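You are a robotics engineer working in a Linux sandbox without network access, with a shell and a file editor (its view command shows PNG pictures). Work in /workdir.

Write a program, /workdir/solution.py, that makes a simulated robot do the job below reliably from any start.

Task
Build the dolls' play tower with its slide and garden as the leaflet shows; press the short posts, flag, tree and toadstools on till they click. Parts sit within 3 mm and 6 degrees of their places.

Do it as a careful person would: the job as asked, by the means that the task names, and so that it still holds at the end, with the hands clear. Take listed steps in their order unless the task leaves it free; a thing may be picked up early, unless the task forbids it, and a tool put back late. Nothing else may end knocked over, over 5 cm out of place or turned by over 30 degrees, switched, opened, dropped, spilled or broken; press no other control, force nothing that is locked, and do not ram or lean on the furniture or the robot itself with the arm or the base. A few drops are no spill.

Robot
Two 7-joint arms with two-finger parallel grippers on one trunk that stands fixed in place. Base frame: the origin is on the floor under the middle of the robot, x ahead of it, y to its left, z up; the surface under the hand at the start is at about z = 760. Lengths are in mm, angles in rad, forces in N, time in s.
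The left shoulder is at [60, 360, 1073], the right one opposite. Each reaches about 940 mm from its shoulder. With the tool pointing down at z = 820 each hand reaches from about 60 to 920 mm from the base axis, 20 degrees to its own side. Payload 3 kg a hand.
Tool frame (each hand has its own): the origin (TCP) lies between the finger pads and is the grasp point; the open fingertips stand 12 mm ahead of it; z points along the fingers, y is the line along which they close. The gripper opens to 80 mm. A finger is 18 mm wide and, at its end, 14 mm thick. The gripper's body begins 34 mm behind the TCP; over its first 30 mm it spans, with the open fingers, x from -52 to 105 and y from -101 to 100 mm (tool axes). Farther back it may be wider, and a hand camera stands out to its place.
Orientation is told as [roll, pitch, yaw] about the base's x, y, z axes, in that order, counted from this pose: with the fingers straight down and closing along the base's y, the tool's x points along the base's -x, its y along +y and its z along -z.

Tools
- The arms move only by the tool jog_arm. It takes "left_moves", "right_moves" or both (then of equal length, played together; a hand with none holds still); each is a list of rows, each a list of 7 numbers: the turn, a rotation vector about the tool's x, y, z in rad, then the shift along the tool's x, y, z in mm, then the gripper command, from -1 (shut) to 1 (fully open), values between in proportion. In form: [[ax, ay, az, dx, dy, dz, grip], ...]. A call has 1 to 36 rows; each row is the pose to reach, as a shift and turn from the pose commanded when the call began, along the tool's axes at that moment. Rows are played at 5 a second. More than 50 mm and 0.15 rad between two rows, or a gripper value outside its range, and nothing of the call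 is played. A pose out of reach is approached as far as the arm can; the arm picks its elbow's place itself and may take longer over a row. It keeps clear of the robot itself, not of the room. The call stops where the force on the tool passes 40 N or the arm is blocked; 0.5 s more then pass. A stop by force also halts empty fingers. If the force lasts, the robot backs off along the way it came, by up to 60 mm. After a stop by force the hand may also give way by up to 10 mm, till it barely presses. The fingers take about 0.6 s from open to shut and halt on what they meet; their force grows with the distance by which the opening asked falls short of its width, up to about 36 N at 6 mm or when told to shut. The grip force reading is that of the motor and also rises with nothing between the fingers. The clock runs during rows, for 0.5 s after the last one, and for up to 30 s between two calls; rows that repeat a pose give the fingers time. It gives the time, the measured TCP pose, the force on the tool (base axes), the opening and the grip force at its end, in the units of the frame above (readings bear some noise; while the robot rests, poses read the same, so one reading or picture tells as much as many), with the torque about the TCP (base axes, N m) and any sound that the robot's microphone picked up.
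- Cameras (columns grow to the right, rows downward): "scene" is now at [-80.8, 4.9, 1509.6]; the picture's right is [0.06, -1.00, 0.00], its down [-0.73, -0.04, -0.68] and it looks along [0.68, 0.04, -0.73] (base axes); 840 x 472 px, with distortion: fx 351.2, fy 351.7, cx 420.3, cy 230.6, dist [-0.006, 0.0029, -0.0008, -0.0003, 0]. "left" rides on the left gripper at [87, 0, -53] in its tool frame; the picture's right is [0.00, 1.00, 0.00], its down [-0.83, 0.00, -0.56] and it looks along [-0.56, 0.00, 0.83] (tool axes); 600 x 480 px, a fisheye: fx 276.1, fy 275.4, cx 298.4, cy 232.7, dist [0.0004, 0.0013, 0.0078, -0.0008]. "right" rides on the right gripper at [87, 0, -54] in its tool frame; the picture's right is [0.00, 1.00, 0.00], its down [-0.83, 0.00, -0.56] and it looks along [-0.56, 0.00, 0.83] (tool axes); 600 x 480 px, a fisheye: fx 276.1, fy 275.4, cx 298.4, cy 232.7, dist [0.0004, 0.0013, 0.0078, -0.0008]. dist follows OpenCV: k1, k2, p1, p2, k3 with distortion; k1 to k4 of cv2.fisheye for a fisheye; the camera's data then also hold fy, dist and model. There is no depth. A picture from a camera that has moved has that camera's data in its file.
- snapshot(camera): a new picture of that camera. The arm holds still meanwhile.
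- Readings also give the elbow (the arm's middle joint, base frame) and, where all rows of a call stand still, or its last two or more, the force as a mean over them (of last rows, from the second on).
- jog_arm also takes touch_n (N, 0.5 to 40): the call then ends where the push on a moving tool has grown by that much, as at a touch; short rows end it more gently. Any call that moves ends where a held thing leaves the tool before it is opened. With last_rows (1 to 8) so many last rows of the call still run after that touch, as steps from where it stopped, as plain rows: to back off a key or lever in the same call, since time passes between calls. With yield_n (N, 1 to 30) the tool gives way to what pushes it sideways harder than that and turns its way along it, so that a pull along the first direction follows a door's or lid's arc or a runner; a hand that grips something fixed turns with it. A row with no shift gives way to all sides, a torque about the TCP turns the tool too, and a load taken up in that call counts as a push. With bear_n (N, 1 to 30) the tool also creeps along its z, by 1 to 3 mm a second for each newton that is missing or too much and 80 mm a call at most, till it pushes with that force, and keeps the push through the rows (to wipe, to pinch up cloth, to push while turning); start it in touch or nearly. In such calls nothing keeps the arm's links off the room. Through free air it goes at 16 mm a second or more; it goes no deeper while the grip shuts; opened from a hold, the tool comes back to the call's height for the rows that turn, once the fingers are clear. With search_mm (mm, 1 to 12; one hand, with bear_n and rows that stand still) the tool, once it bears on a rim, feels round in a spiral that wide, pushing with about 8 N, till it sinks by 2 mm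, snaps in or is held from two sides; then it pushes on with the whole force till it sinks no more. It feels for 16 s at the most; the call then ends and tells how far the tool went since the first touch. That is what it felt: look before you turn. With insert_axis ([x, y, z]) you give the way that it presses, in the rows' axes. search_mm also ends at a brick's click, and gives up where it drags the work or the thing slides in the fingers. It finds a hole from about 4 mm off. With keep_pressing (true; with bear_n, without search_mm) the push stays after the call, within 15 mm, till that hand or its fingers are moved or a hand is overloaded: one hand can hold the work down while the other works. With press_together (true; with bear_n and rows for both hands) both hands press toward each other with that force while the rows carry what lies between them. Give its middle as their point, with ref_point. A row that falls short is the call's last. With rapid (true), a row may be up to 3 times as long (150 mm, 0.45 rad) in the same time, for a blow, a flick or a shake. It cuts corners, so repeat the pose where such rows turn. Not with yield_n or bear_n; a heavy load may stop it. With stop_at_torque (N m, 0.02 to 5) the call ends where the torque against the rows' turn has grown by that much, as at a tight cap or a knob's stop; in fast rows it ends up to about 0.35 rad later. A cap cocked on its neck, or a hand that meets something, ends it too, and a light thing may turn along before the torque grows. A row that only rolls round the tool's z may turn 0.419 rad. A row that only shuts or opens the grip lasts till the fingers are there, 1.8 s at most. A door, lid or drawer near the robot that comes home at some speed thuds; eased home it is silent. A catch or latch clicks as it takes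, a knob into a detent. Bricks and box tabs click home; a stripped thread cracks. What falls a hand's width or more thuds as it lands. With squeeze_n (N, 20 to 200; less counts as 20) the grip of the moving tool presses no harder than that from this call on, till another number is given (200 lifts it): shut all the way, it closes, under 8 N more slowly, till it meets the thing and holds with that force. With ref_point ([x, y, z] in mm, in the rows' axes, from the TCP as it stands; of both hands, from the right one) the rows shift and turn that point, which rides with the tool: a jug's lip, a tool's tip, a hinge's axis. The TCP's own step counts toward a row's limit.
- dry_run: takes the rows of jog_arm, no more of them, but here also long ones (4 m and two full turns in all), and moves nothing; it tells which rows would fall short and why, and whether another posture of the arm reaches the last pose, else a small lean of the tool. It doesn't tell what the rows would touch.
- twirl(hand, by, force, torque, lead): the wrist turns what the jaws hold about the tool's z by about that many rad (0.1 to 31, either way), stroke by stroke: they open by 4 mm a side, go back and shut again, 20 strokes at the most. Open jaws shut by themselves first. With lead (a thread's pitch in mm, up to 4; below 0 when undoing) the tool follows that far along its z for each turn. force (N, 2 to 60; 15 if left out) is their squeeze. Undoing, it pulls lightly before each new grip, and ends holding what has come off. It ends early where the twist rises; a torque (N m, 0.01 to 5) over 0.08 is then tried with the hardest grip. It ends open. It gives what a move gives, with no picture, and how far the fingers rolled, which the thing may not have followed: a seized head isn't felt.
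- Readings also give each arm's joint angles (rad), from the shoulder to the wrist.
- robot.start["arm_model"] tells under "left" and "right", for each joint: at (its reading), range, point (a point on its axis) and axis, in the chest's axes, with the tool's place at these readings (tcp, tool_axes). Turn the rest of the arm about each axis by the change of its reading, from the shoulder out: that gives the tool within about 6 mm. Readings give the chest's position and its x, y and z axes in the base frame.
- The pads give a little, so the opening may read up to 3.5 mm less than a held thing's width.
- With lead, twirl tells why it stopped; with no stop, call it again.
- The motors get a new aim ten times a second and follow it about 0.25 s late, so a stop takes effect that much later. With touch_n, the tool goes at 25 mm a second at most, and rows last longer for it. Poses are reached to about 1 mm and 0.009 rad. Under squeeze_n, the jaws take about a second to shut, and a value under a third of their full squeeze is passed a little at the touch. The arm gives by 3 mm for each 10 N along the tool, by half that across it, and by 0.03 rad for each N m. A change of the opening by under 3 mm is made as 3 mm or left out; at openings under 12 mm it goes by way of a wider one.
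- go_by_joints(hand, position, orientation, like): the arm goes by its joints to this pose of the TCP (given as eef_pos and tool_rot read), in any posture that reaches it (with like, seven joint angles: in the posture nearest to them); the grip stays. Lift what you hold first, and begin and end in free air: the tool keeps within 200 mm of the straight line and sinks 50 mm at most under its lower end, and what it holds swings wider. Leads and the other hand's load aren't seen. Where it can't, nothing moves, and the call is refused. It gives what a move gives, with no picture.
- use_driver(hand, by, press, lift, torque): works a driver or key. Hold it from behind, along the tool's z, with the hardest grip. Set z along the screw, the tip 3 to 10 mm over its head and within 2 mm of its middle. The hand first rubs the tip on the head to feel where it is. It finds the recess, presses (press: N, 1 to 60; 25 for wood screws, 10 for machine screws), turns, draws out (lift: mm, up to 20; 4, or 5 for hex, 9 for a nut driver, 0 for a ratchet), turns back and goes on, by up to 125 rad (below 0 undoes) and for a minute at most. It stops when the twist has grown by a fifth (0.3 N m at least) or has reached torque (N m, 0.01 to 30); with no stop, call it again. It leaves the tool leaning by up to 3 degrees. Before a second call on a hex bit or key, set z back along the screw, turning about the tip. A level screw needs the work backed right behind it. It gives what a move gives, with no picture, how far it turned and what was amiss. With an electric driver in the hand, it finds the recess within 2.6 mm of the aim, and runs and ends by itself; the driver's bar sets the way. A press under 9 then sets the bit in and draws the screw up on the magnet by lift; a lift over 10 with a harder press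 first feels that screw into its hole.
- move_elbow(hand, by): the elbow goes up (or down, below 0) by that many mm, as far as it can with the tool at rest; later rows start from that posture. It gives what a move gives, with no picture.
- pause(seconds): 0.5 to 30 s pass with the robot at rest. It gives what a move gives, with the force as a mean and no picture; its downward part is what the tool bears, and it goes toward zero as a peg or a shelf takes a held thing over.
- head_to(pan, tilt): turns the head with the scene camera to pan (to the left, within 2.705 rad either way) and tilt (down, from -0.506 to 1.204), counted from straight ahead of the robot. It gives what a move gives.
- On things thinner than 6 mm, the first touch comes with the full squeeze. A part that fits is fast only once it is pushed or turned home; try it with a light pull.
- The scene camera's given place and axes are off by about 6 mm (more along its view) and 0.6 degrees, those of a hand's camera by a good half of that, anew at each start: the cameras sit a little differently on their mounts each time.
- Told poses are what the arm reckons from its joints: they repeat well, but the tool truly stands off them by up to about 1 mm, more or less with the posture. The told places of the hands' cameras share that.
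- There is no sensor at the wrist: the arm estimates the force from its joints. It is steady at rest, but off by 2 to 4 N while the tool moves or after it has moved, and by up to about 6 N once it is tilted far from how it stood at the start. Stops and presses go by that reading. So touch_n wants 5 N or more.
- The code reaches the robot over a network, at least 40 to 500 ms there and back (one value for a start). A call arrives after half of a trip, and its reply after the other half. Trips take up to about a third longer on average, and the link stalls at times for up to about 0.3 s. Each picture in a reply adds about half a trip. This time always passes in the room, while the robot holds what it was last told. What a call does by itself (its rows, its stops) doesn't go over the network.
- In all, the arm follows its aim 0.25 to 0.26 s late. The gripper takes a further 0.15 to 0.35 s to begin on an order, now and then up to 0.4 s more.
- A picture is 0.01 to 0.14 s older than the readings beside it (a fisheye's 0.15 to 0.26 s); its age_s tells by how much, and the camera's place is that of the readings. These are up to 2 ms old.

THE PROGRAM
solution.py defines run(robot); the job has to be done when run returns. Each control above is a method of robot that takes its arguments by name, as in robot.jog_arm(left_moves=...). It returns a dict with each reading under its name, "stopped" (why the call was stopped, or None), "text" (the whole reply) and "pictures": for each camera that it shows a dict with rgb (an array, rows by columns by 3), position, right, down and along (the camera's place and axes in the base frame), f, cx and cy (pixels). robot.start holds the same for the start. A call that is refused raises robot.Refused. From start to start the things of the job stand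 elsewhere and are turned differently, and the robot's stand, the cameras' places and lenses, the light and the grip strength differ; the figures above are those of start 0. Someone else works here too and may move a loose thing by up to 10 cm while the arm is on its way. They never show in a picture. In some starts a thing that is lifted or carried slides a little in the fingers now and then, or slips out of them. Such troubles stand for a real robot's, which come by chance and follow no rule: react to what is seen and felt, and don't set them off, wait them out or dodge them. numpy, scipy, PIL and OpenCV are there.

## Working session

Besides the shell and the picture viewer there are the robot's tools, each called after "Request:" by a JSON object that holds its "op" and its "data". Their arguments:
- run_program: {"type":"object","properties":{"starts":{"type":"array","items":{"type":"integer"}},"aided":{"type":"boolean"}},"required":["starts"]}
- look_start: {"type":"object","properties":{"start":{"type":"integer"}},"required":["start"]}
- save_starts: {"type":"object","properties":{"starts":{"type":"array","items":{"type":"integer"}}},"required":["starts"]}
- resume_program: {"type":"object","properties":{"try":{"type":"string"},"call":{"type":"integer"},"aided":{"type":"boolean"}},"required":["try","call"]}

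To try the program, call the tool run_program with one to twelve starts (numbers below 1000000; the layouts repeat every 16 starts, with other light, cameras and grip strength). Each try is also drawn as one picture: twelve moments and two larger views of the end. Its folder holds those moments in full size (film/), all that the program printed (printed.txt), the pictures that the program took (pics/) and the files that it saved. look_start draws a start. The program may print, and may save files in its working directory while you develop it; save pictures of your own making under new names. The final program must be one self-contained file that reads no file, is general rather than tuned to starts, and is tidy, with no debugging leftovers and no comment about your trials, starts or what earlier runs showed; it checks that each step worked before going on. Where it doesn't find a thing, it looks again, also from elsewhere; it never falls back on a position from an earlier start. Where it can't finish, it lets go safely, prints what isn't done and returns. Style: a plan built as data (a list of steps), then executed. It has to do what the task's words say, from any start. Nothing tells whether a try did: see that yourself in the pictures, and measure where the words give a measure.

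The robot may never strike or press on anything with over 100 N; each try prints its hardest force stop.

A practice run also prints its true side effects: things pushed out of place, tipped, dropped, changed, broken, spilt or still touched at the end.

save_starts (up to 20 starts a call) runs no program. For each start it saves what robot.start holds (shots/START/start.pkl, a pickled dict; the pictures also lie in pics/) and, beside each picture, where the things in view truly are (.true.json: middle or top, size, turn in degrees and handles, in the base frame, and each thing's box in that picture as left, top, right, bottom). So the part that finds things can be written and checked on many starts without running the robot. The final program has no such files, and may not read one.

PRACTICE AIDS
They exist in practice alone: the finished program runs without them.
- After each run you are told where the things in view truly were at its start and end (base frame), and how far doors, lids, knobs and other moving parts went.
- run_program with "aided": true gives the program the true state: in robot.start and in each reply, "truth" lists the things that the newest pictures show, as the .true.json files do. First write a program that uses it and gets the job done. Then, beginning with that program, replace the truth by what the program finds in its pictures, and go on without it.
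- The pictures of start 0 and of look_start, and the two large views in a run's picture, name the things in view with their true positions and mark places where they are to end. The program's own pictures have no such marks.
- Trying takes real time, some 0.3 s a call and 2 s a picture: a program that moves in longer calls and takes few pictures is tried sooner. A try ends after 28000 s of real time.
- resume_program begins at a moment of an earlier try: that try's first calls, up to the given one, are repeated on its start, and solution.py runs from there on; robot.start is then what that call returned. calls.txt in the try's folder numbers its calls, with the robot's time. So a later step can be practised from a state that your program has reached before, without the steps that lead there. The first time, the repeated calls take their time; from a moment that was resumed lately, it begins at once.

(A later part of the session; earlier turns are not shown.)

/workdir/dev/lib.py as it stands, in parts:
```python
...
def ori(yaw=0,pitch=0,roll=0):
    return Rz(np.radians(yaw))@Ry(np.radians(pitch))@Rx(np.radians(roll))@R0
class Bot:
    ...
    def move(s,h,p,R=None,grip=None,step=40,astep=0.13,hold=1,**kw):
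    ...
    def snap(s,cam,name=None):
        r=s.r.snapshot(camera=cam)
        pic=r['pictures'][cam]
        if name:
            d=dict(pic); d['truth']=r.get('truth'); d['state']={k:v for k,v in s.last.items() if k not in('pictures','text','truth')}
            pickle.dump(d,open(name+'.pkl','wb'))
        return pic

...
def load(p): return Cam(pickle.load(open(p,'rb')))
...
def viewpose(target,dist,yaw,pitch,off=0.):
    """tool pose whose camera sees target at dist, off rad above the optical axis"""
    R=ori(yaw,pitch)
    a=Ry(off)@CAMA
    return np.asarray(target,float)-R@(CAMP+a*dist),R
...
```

View /workdir/pics/v.png

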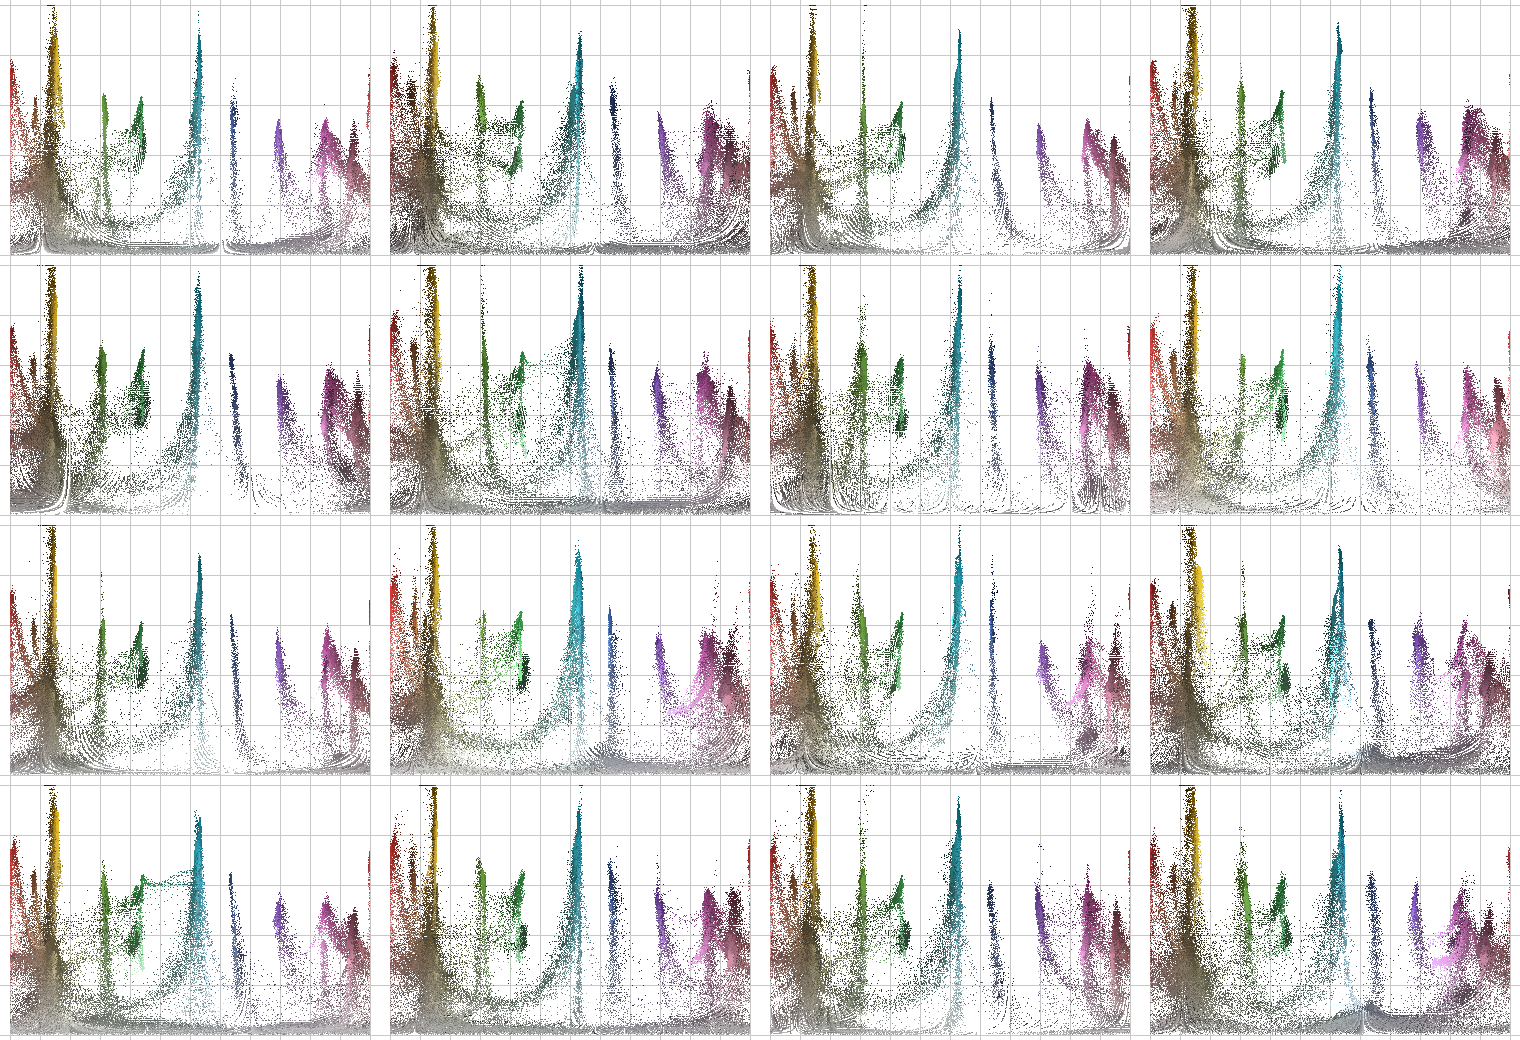

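```bash
mkdir -p /workdir/src; cd /workdir; cat > src/a_geometry.py <<'EOF'
import math
from dataclasses import dataclass, field

import cv2
import numpy as np
from scipy.spatial import ConvexHull
from scipy.spatial.transform import Rotation

# ---------------------------------------------------------------------------
# Poses (4 x 4 matrices, mm)
# ---------------------------------------------------------------------------

UP = np.array([0.0, 0.0, 1.0])
DEG = math.pi / 180
FINGERS_DOWN = np.diag([-1.0, 1.0, -1.0, 1.0])


def shift(x=0.0, y=0.0, z=0.0):
    pose = np.eye(4)
    pose[:3, 3] = x, y, z
    return pose


def turn(x=0.0, y=0.0, z=0.0):
    """The pose that turns by a rotation vector."""
    pose = np.eye(4)
    pose[:3, :3] = cv2.Rodrigues(np.array([x, y, z], float))[0]
    return pose


def nudge(six):
    return shift(*six[:3]) @ turn(*six[3:])


def inverse(pose):
    back = np.eye(4)
    back[:3, :3] = pose[:3, :3].T
    back[:3, 3] = -pose[:3, :3].T @ pose[:3, 3]
    return back


def apply(pose, points):
    return np.asarray(points, float) @ pose[:3, :3].T + pose[:3, 3]


def rotation_vector(pose):
    return Rotation.from_matrix(pose[:3, :3]).as_rotvec()


def unit(vectors):
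    return vectors / (np.linalg.norm(vectors, axis=-1, keepdims=True) + 1e-12)


def heading(pose):
    return math.atan2(pose[1, 0], pose[0, 0])


def lean(pose):
    """The angle between a pose's z axis and the vertical."""
    return math.acos(np.clip(pose[2, 2], -1, 1))


def wrap(angle, period=2 * math.pi):
    return (angle + period / 2) % period - period / 2


def distance(a, b):
    return float(np.linalg.norm(a[:3, 3] - b[:3, 3]))


def angle_between(a, b):
    return float(np.linalg.norm(rotation_vector(inverse(a) @ b)))


def blend(a, b, share):
    """The pose that lies a share of the way from a to b."""
    pose = a @ turn(*rotation_vector(inverse(a) @ b) * share)
    pose[:3, 3] = a[:3, 3] + (b[:3, 3] - a[:3, 3]) * share
    return pose


# ---------------------------------------------------------------------------
# Shapes: unions of convex pieces
# ---------------------------------------------------------------------------

class Shape:
    """A solid that knows its outline from any eye point and what rays and points meet it."""

    def __init__(self, pieces, spacing=1.5):
        planes, self.first, samples = [], [], []
        for piece in pieces:
            hull = ConvexHull(piece)
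            self.first.append(sum(map(len, planes)))
            planes.append(np.unique(hull.equations.round(6), axis=0))
            samples.append(self._edge_samples(hull, spacing))
        self.pieces = pieces
        self.planes = np.vstack(planes).astype(np.float32)
        self.corners = np.vstack(pieces)
        samples = np.vstack(samples)
        samples = samples[self.gap(samples[:, :3]) > -0.05]
        self.points, self.tangents, self.side_a, self.side_b = np.hsplit(samples, 4)
        self.middle = (self.corners.min(0) + self.corners.max(0)) / 2
        self.radius = np.linalg.norm(self.corners - self.middle, axis=1).max()

    @staticmethod
    def _edge_samples(hull, spacing):
        face, corner = np.nonzero(hull.neighbors > np.arange(len(hull.simplices))[:, None])
        side_a = hull.equations[face, :3]
        side_b = hull.equations[hull.neighbors[face, corner], :3]
        start = hull.points[hull.simplices[face, (corner + 1) % 3]]
        run = hull.points[hull.simplices[face, (corner + 2) % 3]] - start
        count = np.ceil(np.linalg.norm(run, axis=1) / spacing).astype(int)
        count[(side_a * side_b).sum(1) > 1 - 1e-7] = 0
        edge = np.repeat(np.arange(len(count)), count)
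        rank = np.arange(len(edge)) - (np.cumsum(count) - count)[edge] + 0.5
        step = run[edge] / count[edge, None]
        return np.hstack([start[edge] + step * rank[:, None], step, side_a[edge], side_b[edge]])

    def gap(self, points):
        """About how far the points are from the solid; below 0 inside."""
        heights = points.astype(np.float32) @ self.planes[:, :3].T + self.planes[:, 3]
        return np.maximum.reduceat(heights, self.first, axis=1).min(1)

    def entry(self, eye, rays):
        """How far from the eye each ray enters the solid; infinite where it misses."""
        slope = rays.astype(np.float32) @ self.planes[:, :3].T
        slope[slope == 0] = 1e-9
        reach = -(self.planes[:, :3] @ eye.astype(np.float32) + self.planes[:, 3]) / slope
        enter = np.maximum.reduceat(np.where(slope < 0, reach, 0), self.first, axis=1)
        leave = np.minimum.reduceat(np.where(slope > 0, reach, np.inf), self.first, axis=1)
        return np.where(enter < leave, enter, np.inf).min(1)

    def outline(self, eye, most=500):
        """Points on the outline, their tangents, and the directions out of it."""
        sight = self.points - eye
        on_rim = np.flatnonzero(((sight * self.side_a).sum(1) > 0) != ((sight * self.side_b).sum(1) > 0))
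        on_rim = on_rim[::len(on_rim) // (3 * most) + 1]
        rays = unit(sight[on_rim])
        outward = unit(np.cross(rays, self.tangents[on_rim]))
        outward *= np.sign((outward * (self.side_a + self.side_b)[on_rim]).sum(1))[:, None]
        free = np.isinf(self.entry(eye, rays + 0.001 * outward))
        free[free] = np.isinf(self.entry(eye, (rays + 0.008 * outward)[free]))
        return self.points[on_rim][free], self.tangents[on_rim][free], outward[free]


def ring(radius, z, x=0.0, y=0.0, sides=24):
    angles = (np.arange(sides) + 0.5) * 2 * math.pi / sides
    return np.column_stack([x + radius * np.cos(angles), y + radius * np.sin(angles), np.full(sides, z)])


def turned(profile, x=0.0, y=0.0, sides=24):
    """A convex piece that is round about z, from (radius, z) pairs."""
    return np.vstack([ring(radius, z, x, y, sides) for radius, z in profile])


def box(xs, ys, zs):
    return np.array([[x, y, z] for x in xs for y in ys for z in zs], float)


def slab(corners, zs):
    """A convex outline in x, y, drawn out along z."""
    return np.array([[x, y, z] for x, y in corners for z in zs], float)


def panel(corners, ys):
    """A convex outline in x, z, drawn out along y."""
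    return np.array([[x, y, z] for x, z in corners for y in ys], float)


def rounded(half_x, half_y, radius):
    """The outline of a rectangle with round corners."""
    arc = np.linspace(0, math.pi / 2, 6)
    return [(sx * (half_x - radius + radius * math.cos(a)), sy * (half_y - radius + radius * math.sin(a)))
            for sx in (-1, 1) for sy in (-1, 1) for a in arc]


def fourfold(pieces):
    return [apply(turn(z=k * math.pi / 2), piece) for k in range(4) for piece in pieces]


EOF
cat > src/c_vision.py <<'EOF'
# ---------------------------------------------------------------------------
# Pictures and fitting outlines to them
# ---------------------------------------------------------------------------

# Hue (degrees), its tolerance and the least saturation of each colour.
HUES = {
    "red": (1, 11, 0.50), "brown": (22, 9, 0.45), "yellow": (45, 12, 0.66), "lawn": (93, 22, 0.30),
    "leaf": (131, 18, 0.33), "teal": (188, 18, 0.33), "blue": (222, 15, 0.36), "purple": (269, 20, 0.24),
    "magenta": (316, 17, 0.26), "pink": (343, 14, 0.20), "sand": (40, 22, 0.14),
}


def ramp(values, middle, width):
    return np.clip((values - middle) / width + 0.5, 0, 1)


class View:
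    """One picture with its lens, the camera's told pose, and how likely each pixel has a colour."""

    def __init__(self, picture, hand=None, tool=None, opening=None):
        self.hand, self.tool, self.opening = hand, tool, opening
        left, _, right = np.linalg.svd(np.array([picture["right"], picture["down"], picture["along"]], float).T)
        self.told = shift(*picture["position"])
        self.told[:3, :3] = left @ right
        self.focal = np.array([picture["f"], picture.get("fy", picture["f"])], float)
        self.centre = np.array([picture["cx"], picture["cy"]], float)
        self.fisheye = picture.get("model") == "fisheye"
        self.dist = np.array(picture.get("dist", np.zeros(5)), float)
        rgb = np.asarray(picture["rgb"], np.float32)[..., :3] / 255
        self.size = np.array(rgb.shape[1::-1])
        self.rgb = self._balanced(rgb)
        self.hsv = cv2.cvtColor(cv2.GaussianBlur(self.rgb, (0, 0), 0.7), cv2.COLOR_RGB2HSV)
        self.maps = {}

    def _balanced(self, rgb):
        """The picture without its colour cast, judged by the gripper's white body or the whole scene."""
        grey = np.median((rgb[-40:-10, 200:-200] if self.fisheye else rgb).reshape(-1, 3), axis=0) + 1e-3
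        return rgb * (grey.mean() / grey).astype(np.float32)

    def _bend(self, angle):
        square = angle * angle
        k = self.dist
        return 1 + square * (k[0] + square * (k[1] + square * (k[2] + square * k[3])))

    def pixels(self, points):
        """Where points in the camera's frame show."""
        flat, depth = points[..., :2], points[..., 2:]
        if self.fisheye:
            off = np.linalg.norm(flat, axis=-1, keepdims=True) + 1e-9
            angle = np.arctan2(off, depth)
            return flat / off * angle * self._bend(angle) * self.focal + self.centre
        flat = flat / np.maximum(depth, 1e-3)
        square = np.minimum((flat * flat).sum(-1, keepdims=True), 4)
        return flat * (1 + square * (self.dist[0] + square * self.dist[1])) * self.focal + self.centre

    def rays(self, pixels):
        """The directions in a hand camera's frame that show at these pixels."""
        flat = (pixels - self.centre) / self.focal
        bent = np.linalg.norm(flat, axis=-1, keepdims=True) + 1e-9
        angle = bent
        for _ in range(5):
            angle = bent / self._bend(angle)
        return np.concatenate([flat / bent * np.sin(angle), np.cos(angle)], -1)

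    def shows(self, pixels, margin=4):
        inside = ((pixels > margin) & (pixels < self.size - 1 - margin)).all(-1)
        if self.fisheye:
            inside &= np.linalg.norm((pixels - self.centre) / self.focal, axis=-1) < 1.05
        return inside

    def likely(self, colour):
        if colour not in self.maps:
            hue, saturation, value = cv2.split(self.hsv)
            if colour in HUES:
                middle, tolerance, least = HUES[colour]
                chance = (ramp(-np.abs(wrap(hue - middle, 360)), -tolerance, tolerance / 2)
                          * ramp(saturation, least, 0.12) * ramp(value, 0.08, 0.06))
            elif colour == "white":
                chance = ramp(-saturation, -0.19, 0.1) * ramp(value, 0.28, 0.1)
            else:
                chance = ramp(-value / (cv2.blur(value, (41, 41)) + 1e-3), -0.55, 0.3)
            self.maps[colour] = chance.astype(np.float32)
        return self.maps[colour]


def sample(image, pixels):
    """The image's values at a two-dimensional array of pixels."""
    return cv2.remap(image, pixels.astype(np.float32), None, cv2.INTER_LINEAR)


@dataclass
class Edges:
    """Outline points of a model and the picture's edges that were found beside them."""
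    points: np.ndarray
    normals: np.ndarray
    weights: np.ndarray
    sought: float
    focal: float

    def misses(self, pose):
        """By how many pixels the points miss their edges, with the model at this pose in the camera's frame."""
        return (unit(apply(pose, self.points)) * self.normals).sum(1) * self.focal


def find_edges(view, shape, colour, pose, reach, blockers=()):
    """Seeks the rim of a colour within reach (pixels) of the outline of a shape at a pose in the camera's frame."""
    points, tangents, outward = shape.outline(inverse(pose)[:3, 3])
    seen = apply(pose, points)
    tangents, outward = tangents @ pose[:3, :3].T, outward @ pose[:3, :3].T
    depth, rays = np.linalg.norm(seen, axis=1), unit(seen)
    pixels = view.pixels(seen)
    keep = view.shows(pixels)
    for other, other_pose in blockers:
        back = inverse(other_pose)
        for side in (-0.008, 0.008):
            keep[keep] = other.entry(back[:3, 3], (rays + side * outward)[keep] @ back[:3, :3].T) > depth[keep] - 1
    if not keep.any():
        return Edges(np.zeros((0, 3)), np.zeros((0, 3)), np.zeros(0), 0.0, view.focal[0])
    points, tangents, outward, depth, rays, pixels = (a[keep] for a in (points, tangents, outward, depth, rays, pixels))
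    lengths = np.minimum(np.linalg.norm(np.cross(rays, tangents), axis=1) / depth * view.focal[0], 3)
    across = unit(view.pixels(rays + 0.002 * outward) - pixels)

    pad = 9
    offsets = np.arange(-int(2 * reach) - pad, int(2 * reach) + pad + 1) / 2
    lines = pixels[:, None] + across[:, None] * offsets[:, None]
    summed = np.cumsum(sample(view.likely(colour), lines), axis=1)
    spots = np.arange(pad, len(offsets) - pad)
    drop = (summed[:, spots - 1] - summed[:, spots - 5] - summed[:, spots + 4] + summed[:, spots]) / 4
    best = np.argmax(drop * (1 - 0.4 * (offsets[spots] / reach) ** 2), axis=1)
    row = np.arange(len(points))
    found = drop[row, best] > 0.35
    spot = spots[best]

    colours = sample(view.rgb, lines)[row[:, None], spot[:, None] + np.arange(-7, 8)]
    contrast = unit(colours[:, 2:5].mean(1) - colours[:, 10:13].mean(1))
    profile = (colours * contrast[:, None]).sum(2)
    slope = profile[:, :-4] + profile[:, 1:-3] - profile[:, 3:-1] - profile[:, 4:]
    peak = np.argmax(slope[:, 1:-1], axis=1) + 1
    before, at, after = (slope[row, peak + k] for k in (-1, 0, 1))
    found &= (at >= before) & (at >= after) & (at > 0.02)
    fine = 0.5 * (before - after) / np.minimum(before - 2 * at + after, -1e-6)
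    offset = offsets[spot] + (peak - 5 + np.clip(fine, -1, 1)) / 2

    normals = unit(np.cross(view.rays(pixels + across * offset[:, None]), tangents))
    normals *= np.sign((normals * outward).sum(1))[:, None]
    return Edges(points[found], normals[found], lengths[found], float(lengths.sum()), view.focal[0])


@dataclass
class Fit:
    values: np.ndarray
    spread: np.ndarray
    matched: float
    sought: float
    edges: list

    @property
    def share(self):
        """The part of the visible outline that lies on an edge."""
        return self.matched / max(self.sought, 1.0)


def fit(sights, poses_at, sigmas, reaches=(8, 4, 2), start=None):
    """Finds the values that lay outlines best on the pictures' edges.

    sights lists (view, shape, colour, blockers); poses_at(values) gives each sight's pose in its camera's
    frame; sigmas tell how far from 0 each value is expected.
    """
    sigmas = np.asarray(sigmas, float)
    values = np.zeros(len(sigmas)) if start is None else np.array(start, float)
    for reach in reaches:
        edges = [find_edges(view, shape, colour, pose, reach, blockers)
                 for (view, shape, colour, blockers), pose in zip(sights, poses_at(values))]
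        lengths = np.concatenate([e.weights for e in edges])

        def misses(at):
            return np.concatenate([e.misses(pose) for e, pose in zip(edges, poses_at(at))])

        now = misses(values)
        slopes = np.column_stack([(misses(values + 1e-5 * step) - now) / 1e-5 for step in np.eye(len(values))])
        change = np.zeros(len(values))
        for scale in np.geomspace(reach / 1.5, max(reach / 5, 0.4), 6):
            weights = 0.3 * lengths / (1 + ((now + slopes @ change) / scale) ** 2) ** 2
            stiffness = slopes.T @ (slopes * weights[:, None]) + np.diag(sigmas ** -2)
            change = -np.linalg.solve(stiffness, slopes.T @ (weights * now) + values / sigmas ** 2)
        values = values + change
    matched = lengths[np.abs(misses(values)) < 1.2].sum()
    return Fit(values, np.sqrt(np.diag(np.linalg.inv(stiffness))), matched, sum(e.sought for e in edges), edges)


EOF
cat > dev/core.py <<'EOF'
import glob,pickle,sys
for _f in sorted(glob.glob('/workdir/src/[a-c]_*.py')):
    exec(compile(open(_f).read(),_f,'exec'))
def loadv(p,hand=None):
    d=pickle.load(open(p,'rb')); v=View(d,hand); v.d=d; return v
def save(name,rgb):
    if rgb.dtype!=np.uint8: rgb=(np.clip(rgb,0,1)*255).astype(np.uint8)
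    cv2.imwrite('/workdir/pics/'+name+'.png',np.ascontiguousarray(rgb[...,::-1]))
def overlay(view,items,k=4,pad=14,size=None,flip=True):
    """items: (shape, pose in camera frame)"""
    px=np.vstack([view.pixels(apply(T,s.outline(inverse(T)[:3,3],2000)[0])) for s,T in items])
    lo=np.maximum(px.min(0)-pad,0).astype(int); hi=np.minimum(px.max(0)+pad,view.size).astype(int)
    if size:
        k=min(size[0]/(hi-lo)[0],size[1]/(hi-lo)[1]); c=(lo+hi)/2; W,H=size
    else:
        c=(lo+hi)/2; W,H=((hi-lo)*k).astype(int)
    M=np.array([[k,0,W/2-k*c[0]],[0,k,H/2-k*c[1]]])
    if flip: M=np.array([[-k,0,W/2+k*c[0]],[0,-k,H/2+k*c[1]]])
    im=(np.clip(cv2.warpAffine(view.rgb,M,(int(W),int(H)),flags=cv2.INTER_CUBIC),0,1)*255).astype(np.uint8)
    for u in px@M[:,:2].T+M[:,2]:
        cv2.circle(im,(int(round(u[0]*16)),int(round(u[1]*16))),14,(255,255,0),-1,cv2.LINE_AA,4)
    return im
def ortho(view,cam,o,ex,ey,w,h,res=5,step=10,grid=True):
    """plane through o; ex to the right, ey up; grid labelled in plane coordinates about o"""
    u=(np.arange(int(w*res))+.5)/res-w/2; v=h/2-(np.arange(int(h*res))+.5)/res
    P=np.asarray(o,float)+u[None,:,None]*np.asarray(ex,float)+v[:,None,None]*np.asarray(ey,float)
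    im=(np.clip(cv2.remap(view.rgb,view.pixels(apply(inverse(cam),P)).astype(np.float32),None,cv2.INTER_CUBIC),0,1)*255).astype(np.uint8)
    if grid:
      for k in range(-60,61):
        x=int(round((k*step+w/2)*res-.5)); y=int(round((h/2-k*step)*res-.5))
        if 0<=x<im.shape[1]:
            im[::4,x]=(255,255,255) if k else (0,0,255); cv2.putText(im,str(k*step),(x+2,12),0,.4,(0,0,0),1)
        if 0<=y<im.shape[0]:
            im[y,::4]=(255,255,255) if k else (0,0,255); cv2.putText(im,str(k*step),(2,y-2),0,.4,(0,0,0),1)
    return im
def tile(ims,cols):
    H=max(i.shape[0] for i in ims); W=max(i.shape[1] for i in ims)
    ims=[np.pad(i,((0,H-i.shape[0]),(0,W-i.shape[1]),(0,0))) for i in ims]
    ims+= [np.zeros_like(ims[0])]*(-len(ims)%cols)
    return np.vstack([np.hstack(ims[i:i+cols]) for i in range(0,len(ims),cols)])
np.set_printoptions(precision=2,suppress=True,linewidth=160)
EOF
cat > solution.py <<'EOF'
import sys,os
sys.path.insert(0,'/workdir/dev')
from lib import *
def run(robot):
    b=Bot(robot)
    T=[t for t in robot.start['truth'] if 'plate' in t['name']][0]
    C=np.array(T['centre'],float); C[2]=766
    for h,o,sg in(('left','right',1),('right','left',-1)):
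        b.move(o,[450,-sg*380,1100],ori(0,0))
        b.move(h,[C[0],C[1],1050],ori(0,0))
        for i,(dist,yaw,pitch,off) in enumerate([(260,0,0,.3),(200,0,0,.15),(230,-50,0,.2),(230,-100,0,.3),(230,50,0,.2),(230,100,0,.3),(220,0,25,.2),(230,0,-15,0.1)]):
            p,R=viewpose(C,dist,yaw*sg,pitch,off)
            p[2]=max(p[2],900)
            b.move(h,p,R,hold=2)
            print(h,i,p.round(),b.last[h+'_eef_pos'],np.degrees(b.last[h+'_tool_rot']).round(1),b.last[h+'_joint angles'])
            b.snap(h,f'cal_{h}{i}')
    # fingers of the left hand seen by the right camera
    b.move('right',[520,-200,1000],ori(90,-56))
    b.move('left',[520,100,1030],ori(0,0))
    S=np.array([520,0,1000.])
    p,R=viewpose(S,190,90,-60,-0.2); b.move('right',p,R)
    for i,(yaw,pitch,g) in enumerate([(-90,0,1),(-90,0,-1),(-90,-60,-1),(-90,-60,0),(-50,-30,1),(0,0,-1)]):
        b.move('left',S,ori(yaw,pitch),grip=g,hold=5)
        print(i,b.last['left_eef_pos'],b.last['right_eef_pos'],b.last['left_width'])
        b.snap('right',f'fing{i}'); b.snap('left',f'own{i}')
EOF
```

```text
(no output)
```

Request:
{"op": "run_program", "data": {"starts": [6], "aided": true}}

```text
start 6: the program ran to its end; ended at 87 s after 57 calls; force stops 0; side effects: none; picture: runs/005_start6/film.png
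truly, at the start (base frame, mm): tower lawn plate middle [613.0, 36.0, 770.0], turned -91.0 degrees; toy sandpit middle [755.0, -252.0, 773.0], turned -90.0 degrees; tall post middle [600.0, 348.0, 808.0], turned -91.0 degrees; tall post middle [599.0, 304.0, 808.0], turned -91.0 degrees; tall post middle [599.0, 260.0, 808.0], turned -91.0 degrees; tall post middle [598.0, 216.0, 808.0], turned -91.0 degrees; tower deck middle [687.0, 311.0, 776.0], turned -91.0 degrees; slide chute middle [845.0, -208.0, 804.0], turned -90.0 degrees; toy ladder middle [755.0, -162.0, 804.0], turned 90.0 degrees; toy railing middle [686.0, 217.0, 787.0], turned -1.0 degrees; toy railing middle [824.0, 215.0, 787.0], turned -1.0 degrees; tower roof middle [825.0, 307.0, 794.0], turned -91.0 degrees; short post middle [555.0, 349.0, 804.0], turned -91.0 degrees; short post middle [554.0, 305.0, 804.0], turned -91.0 degrees; short post middle [554.0, 261.0, 804.0], turned -91.0 degrees; short post middle [553.0, 217.0, 804.0], turned -91.0 degrees
truly, at the end (base frame, mm): tower lawn plate middle [613.0, 36.0, 770.0], turned -91.0 degrees; toy sandpit middle [755.0, -252.0, 773.0], turned -90.0 degrees; tall post middle [600.0, 348.0, 808.0], turned -91.0 degrees; tall post middle [599.0, 304.0, 808.0], turned -91.0 degrees; tall post middle [599.0, 260.0, 808.0], turned -91.0 degrees; tall post middle [598.0, 216.0, 808.0], turned -91.0 degrees; tower deck middle [687.0, 311.0, 776.0], turned -91.0 degrees; slide chute middle [845.0, -208.0, 804.0], turned -90.0 degrees; toy ladder middle [755.0, -162.0, 804.0], turned 90.0 degrees; toy railing middle [686.0, 217.0, 787.0], turned -1.0 degrees; toy railing middle [824.0, 215.0, 787.0], turned -1.0 degrees; tower roof middle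 [825.0, 307.0, 794.0], turned -91.0 degrees; short post middle [555.0, 349.0, 804.0], turned -91.0 degrees; short post middle [554.0, 305.0, 804.0], turned -91.0 degrees; short post middle [554.0, 261.0, 804.0], turned -91.0 degrees; short post middle [553.0, 217.0, 804.0], turned -91.0 degrees
left 0 [624.  36. 962.] [624.0, 35.9, 961.6] [0. 0. 0.] [0.325, 0.428, 0.222, 1.782, -0.112, 0.944, 0.592]
left 1 [613.  36. 900.] [613.5, 36.1, 899.6] [0. 0. 0.] [0.339, 0.494, 0.208, 1.855, -0.136, 0.808, 0.616]
left 2 [612.  38. 925.] [611.6, 37.7, 925.4] [  0.2  -0.1 -50.2] [0.201, 0.463, 0.36, 1.855, -0.213, 0.859, -0.211]
left 3 [610.  17. 933.] [610.2, 16.9, 933.2] [ -0.2  -0.3 -99.7] [0.103, 0.508, 0.508, 1.803, -0.297, 0.908, -0.998]
left 4 [612.  34. 925.] [611.6, 34.3, 925.6] [-0.1 -0.1 49.7] [0.475, 0.442, 0.065, 1.852, -0.038, 0.848, 1.426]
left 5 [610.  55. 933.] [610.0, 55.3, 932.2] [1.000e-01 0.000e+00 1.002e+02] [0.983, 0.454, -0.518, 1.888, 0.29, 0.874, 2.068]
left 6 [678.  36. 901.] [677.6, 36.7, 901.5] [ 0.  24.9  0. ] [0.483, 0.965, -0.098, 0.979, 0.25, 1.606, 0.37]
left 7 [552.  36. 904.] [552.3, 35.2, 904.1] [  0.1 -15.1  -0.1] [0.93, 0.307, -0.333, 2.231, -0.134, 0.408, 0.738]
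right 0 [624.  36. 962.] [624.6, 35.7, 961.7] [0. 0. 0.] [0.4, 0.55, 0.257, 1.593, -0.157, 1.019, 0.702]
right 1 [613.  36. 900.] [613.2, 36.4, 900.5] [0. 0. 0.] [0.414, 0.606, 0.243, 1.672, -0.178, 0.887, 0.728]
right 2 [612.  34. 925.] [611.9, 34.7, 925.1] [-0.2 -0.2 49.8] [0.283, 0.585, 0.396, 1.67, -0.271, 0.935, -0.087]
right 3 [610.  55. 933.] [609.2, 54.6, 932.6] [ 1.000e-01 -2.000e-01  1.003e+02] [0.197, 0.642, 0.546, 1.611, -0.375, 0.997, -0.888]
right 4 [612.  38. 925.] [611.7, 37.5, 924.8] [  0.    0.2 -49.9] [0.555, 0.555, 0.08, 1.667, -0.049, 0.922, 1.525]
right 5 [610.  17. 933.] [609.6, 16.8, 933.6] [   0.    -0.3 -100.3] [1.197, 0.627, -0.702, 1.707, 0.468, 0.986, 2.073]
right 6 [678.  36. 901.] [674.5, 35.1, 901.7] [-0.9 23.9 -5.1] [0.555, 1.271, -0.201, 0.433, 0.401, 1.808, 0.569]
right 7 [552.  36. 904.] [552.1, 36.2, 904.8] [  0.  -14.8   0. ] [1.016, 0.414, -0.325, 2.058, -0.089, 0.497, 0.803]
0 [519.9, -0.1, 1000.4] [519.9, -93.5, 998.0] 79.9
1 [519.8, 0.2, 1000.3] [519.9, -93.4, 998.0] 0.0
2 [519.6, -0.2, 999.3] [519.9, -93.4, 998.0] 0.0
3 [519.7, -0.1, 1000.1] [519.9, -93.4, 998.0] 40.0
4 [520.5, -0.0, 1000.0] [520.0, -93.3, 997.9] 79.9
5 [520.1, -0.3, 1000.9] [520.1, -93.4, 997.9] 0.0
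```

```bash
cd /workdir; python3 - <<'EOF'
import sys; sys.path.insert(0,'/workdir/dev')
from core import *
D='runs/005_start6/'
ims=[cv2.resize(np.rot90(loadv(D+f'fing{i}.pkl').rgb,2)[170:370,180:420],None,fx=2.5,fy=2.5,interpolation=cv2.INTER_CUBIC) for i in range(6)]
ims+=[cv2.resize(np.rot90(loadv(D+f'own{i}.pkl').rgb,2)[40:200,x:x+192],(600,500),interpolation=cv2.INTER_CUBIC) for i,x in((0,80),(3,205),(1,205))]
save('v',tile(ims,3))
EOF
```

```text
(no output)
```

View /workdir/pics/v.png

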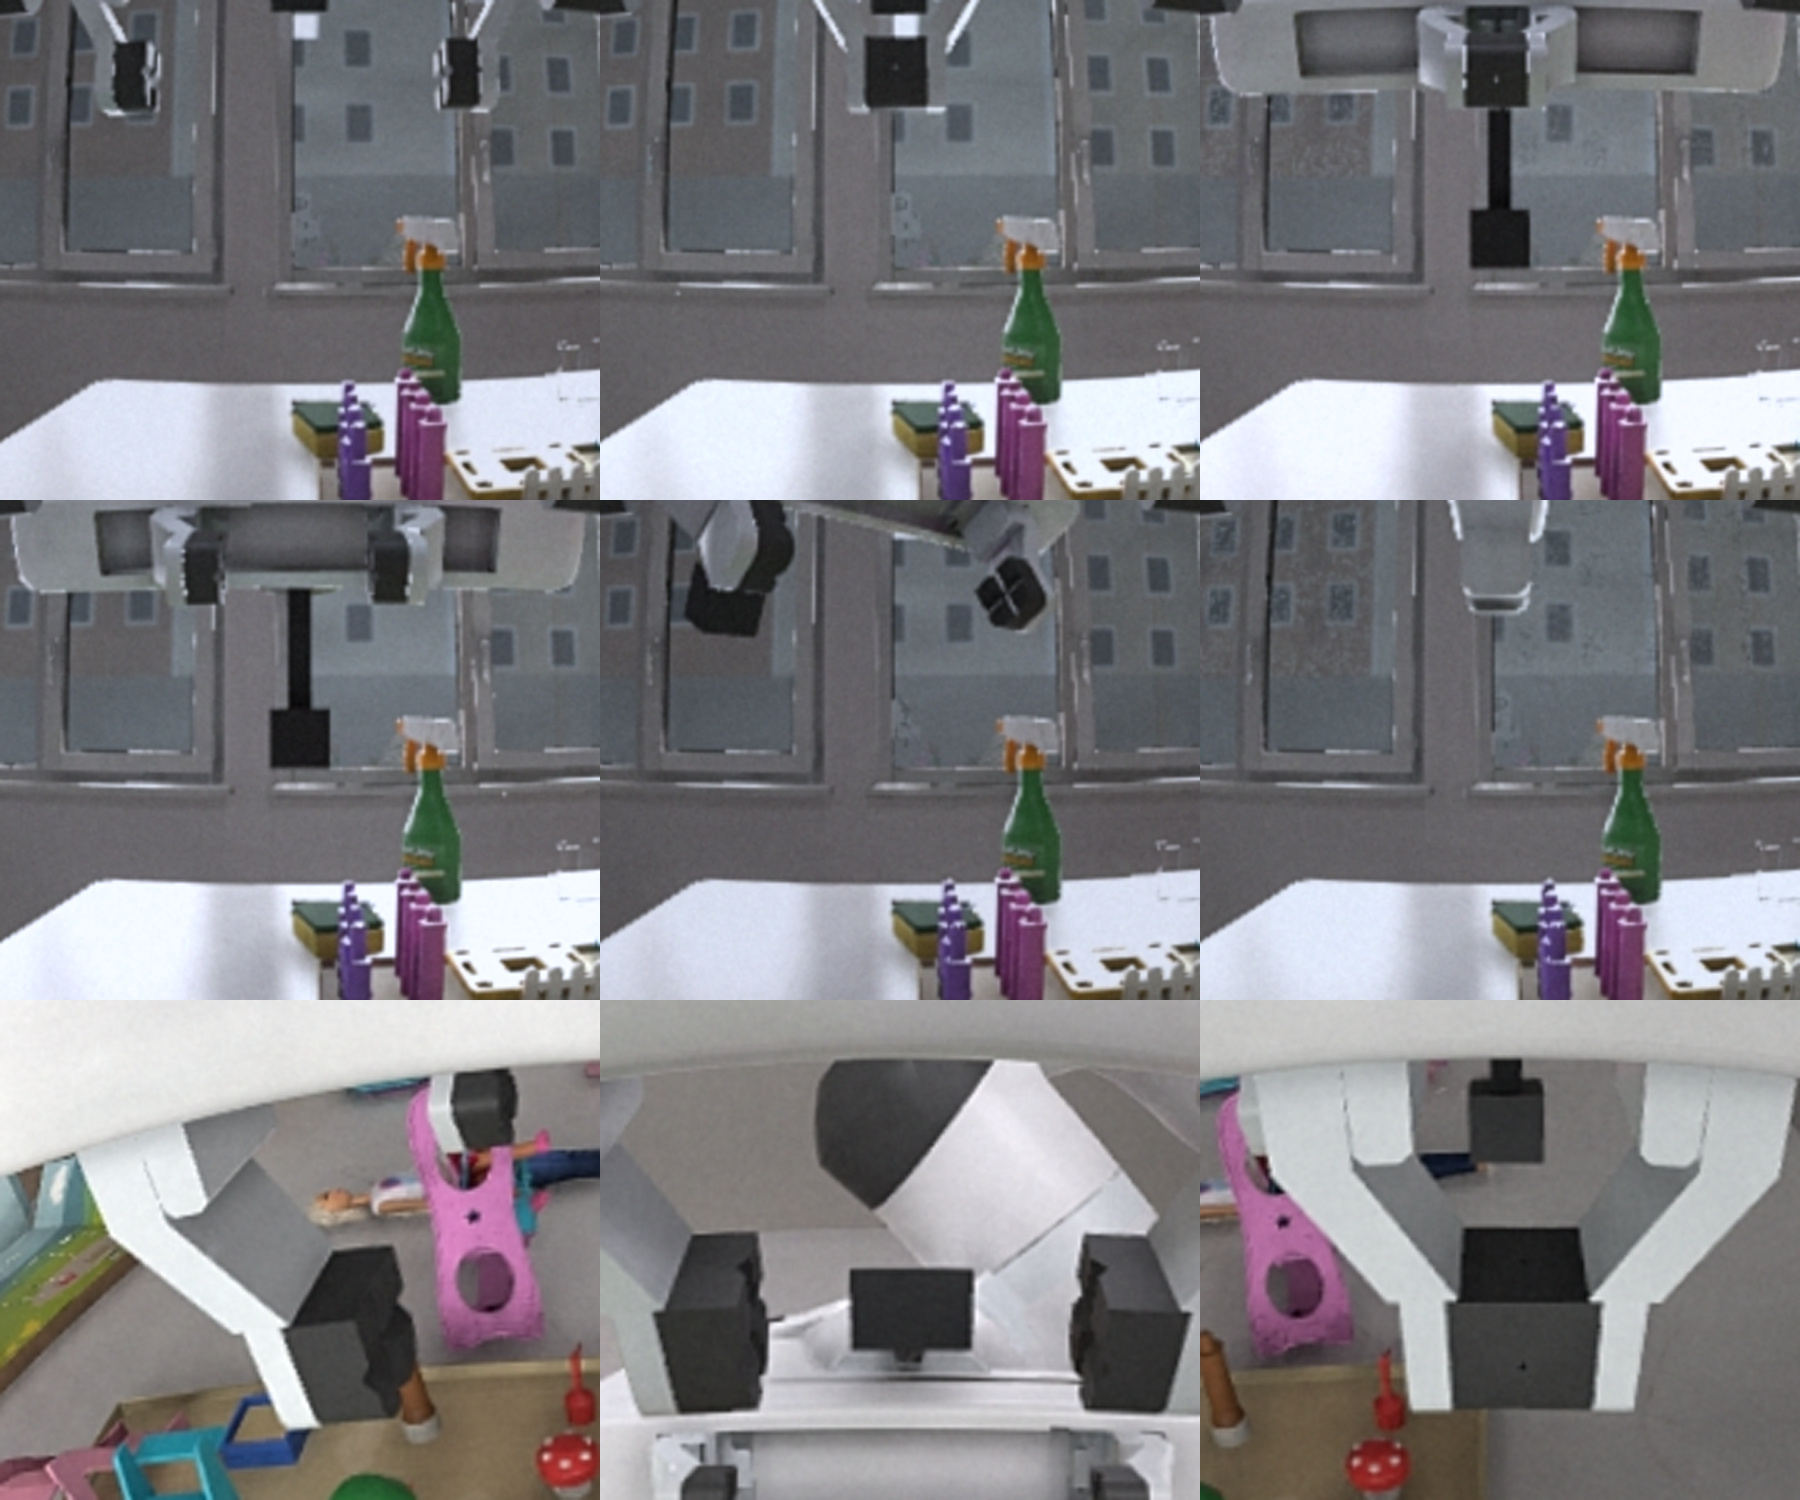

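```bash
cd /workdir; cat > dev/cal1.py <<'EOF'
import sys; sys.path.insert(0,'/workdir/dev')
from core import *
import time
D='runs/005_start6/'
def ell(x,y,a,b,ang,z): 
    t=(np.arange(24)+.5)*np.pi/12
    p=np.column_stack([a*np.cos(t),b*np.sin(t)])@np.array([[np.cos(ang),np.sin(ang)],[-np.sin(ang),np.cos(ang)]])+[x,y]
    return slab(p,(z-0.03,z))
outline=Shape([np.vstack([slab(rounded(130,85,14),(0,5)),slab(rounded(129,84,13),(6,))])],3)
feats=[('stone',Shape([ell(x,y,8,6,0.5,6)]),'sand') for x,y in((15,-66),(34,-54),(53,-42))]
feats+=[('hole',Shape([turned([(5.3,18.5),(5.3,18.53)],x,y)]),'dark') for x,y in((-78,-18),(2,-18),(2,62),(-78,62),(92,-52))]
for h in('left','right'):
    V=[loadv(D+f'cal_{h}{i}.pkl') for i in range(8)]
    P0=shift(613,36,760)@turn(z=-91*DEG)
    sights=[(v,outline,'lawn',()) for v in V]
    def poses(x): 
        P=P0@nudge([x[0],x[1],x[2],0,0,x[3]]); M=nudge(x[4:10])
        return [inverse(v.told@M)@P for v in V]
    t=time.time()
    f=fit(sights,poses,[5,5,3,.05,3,3,3,.01,.01,.01],(12,6,3,2))
    print(h,time.time()-t,f.values[[0,1,2,4,5,6]],f.values[[3,7,8,9]]/DEG,f.share,f.spread[[0,1,2,4,5,6]])
    print([ (round(float(np.median(e.misses(T))),2),round(float(np.std(e.misses(T))),2)) for e,T in zip(f.edges,poses(f.values))])
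    Ts=poses(f.values)
    for n,s,c in feats:
        g=fit([(v,s,c,()) for v in V],lambda x:[T@shift(*x) for T in Ts],[3,3,3],(6,3,2))
        m=np.concatenate([e.misses(T@shift(*g.values)) for e,T in zip(g.edges,Ts)])
        print(n,s.middle+g.values,round(g.share,2),np.median(m).round(2),m.std().round(2))
    pickle.dump((nudge(f.values[4:10]),P0@nudge([*f.values[:3],0,0,f.values[3]])),open(f'dev/cal6_{h}.pkl','wb'))
save('v',overlay(V[1],[(outline,Ts[1])]+[(s,Ts[1]) for n,s,c in feats],size=(1400,1000)))
EOF
python3 dev/cal1.py
```

```text
left 0.13153862953186035 [-1.31 -0.63  1.8   2.45  1.08 -3.43] [ 0.46 -0.05  0.21  0.18] 0.9798133662189032 [0.09 0.05 0.2  0.4  0.3  0.17]
[(-0.14, 0.48), (-0.1, 0.54), (0.18, 0.33), (0.14, 0.47), (-0.11, 0.45), (0.03, 0.4), (0.09, 0.39), (0.08, 0.45)]
stone [ 14.08 -66.12   6.53] 1.0 -0.06 0.21
stone [ 33.09 -54.12   6.51] 1.0 -0.06 0.22
stone [ 52.1  -42.1    6.42] 1.0 -0.07 0.2
hole [-78.11 -18.15  17.99] 1.0 -0.08 0.37
hole [  1.98 -18.06  17.56] 0.99 -0.03 0.38
hole [ 1.86 61.97 17.6 ] 1.0 0.13 0.3
hole [-78.29  61.94  17.9 ] 1.0 0.0 0.34
hole [ 92.   -52.05  17.43] 1.0 0.05 0.31
right 0.11386585235595703 [-1.98  0.9   2.62 -1.61  0.83 -2.47] [ 0.47 -0.31 -0.03  0.19] 0.9750798212856959 [0.08 0.06 0.21 0.41 0.31 0.18]
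[(-0.01, 0.46), (-0.1, 0.55), (-0.01, 0.39), (0.12, 0.35), (0.09, 0.37), (0.42, 0.59), (0.09, 0.43), (0.07, 0.51)]
stone [ 14.07 -66.11   6.17] 1.0 -0.06 0.22
stone [ 33.01 -54.1    6.2 ] 1.0 -0.08 0.24
stone [ 52.15 -42.07   6.24] 1.0 -0.08 0.25
hole [-78.41 -18.12  17.34] 1.0 0.01 0.32
hole [  1.88 -18.02  17.11] 1.0 0.05 0.37
hole [ 1.87 62.03 17.19] 1.0 0.14 0.3
hole [-78.41  62.08  17.51] 1.0 0.06 0.35
hole [ 91.99 -52.11  17.19] 1.0 0.12 0.26
```

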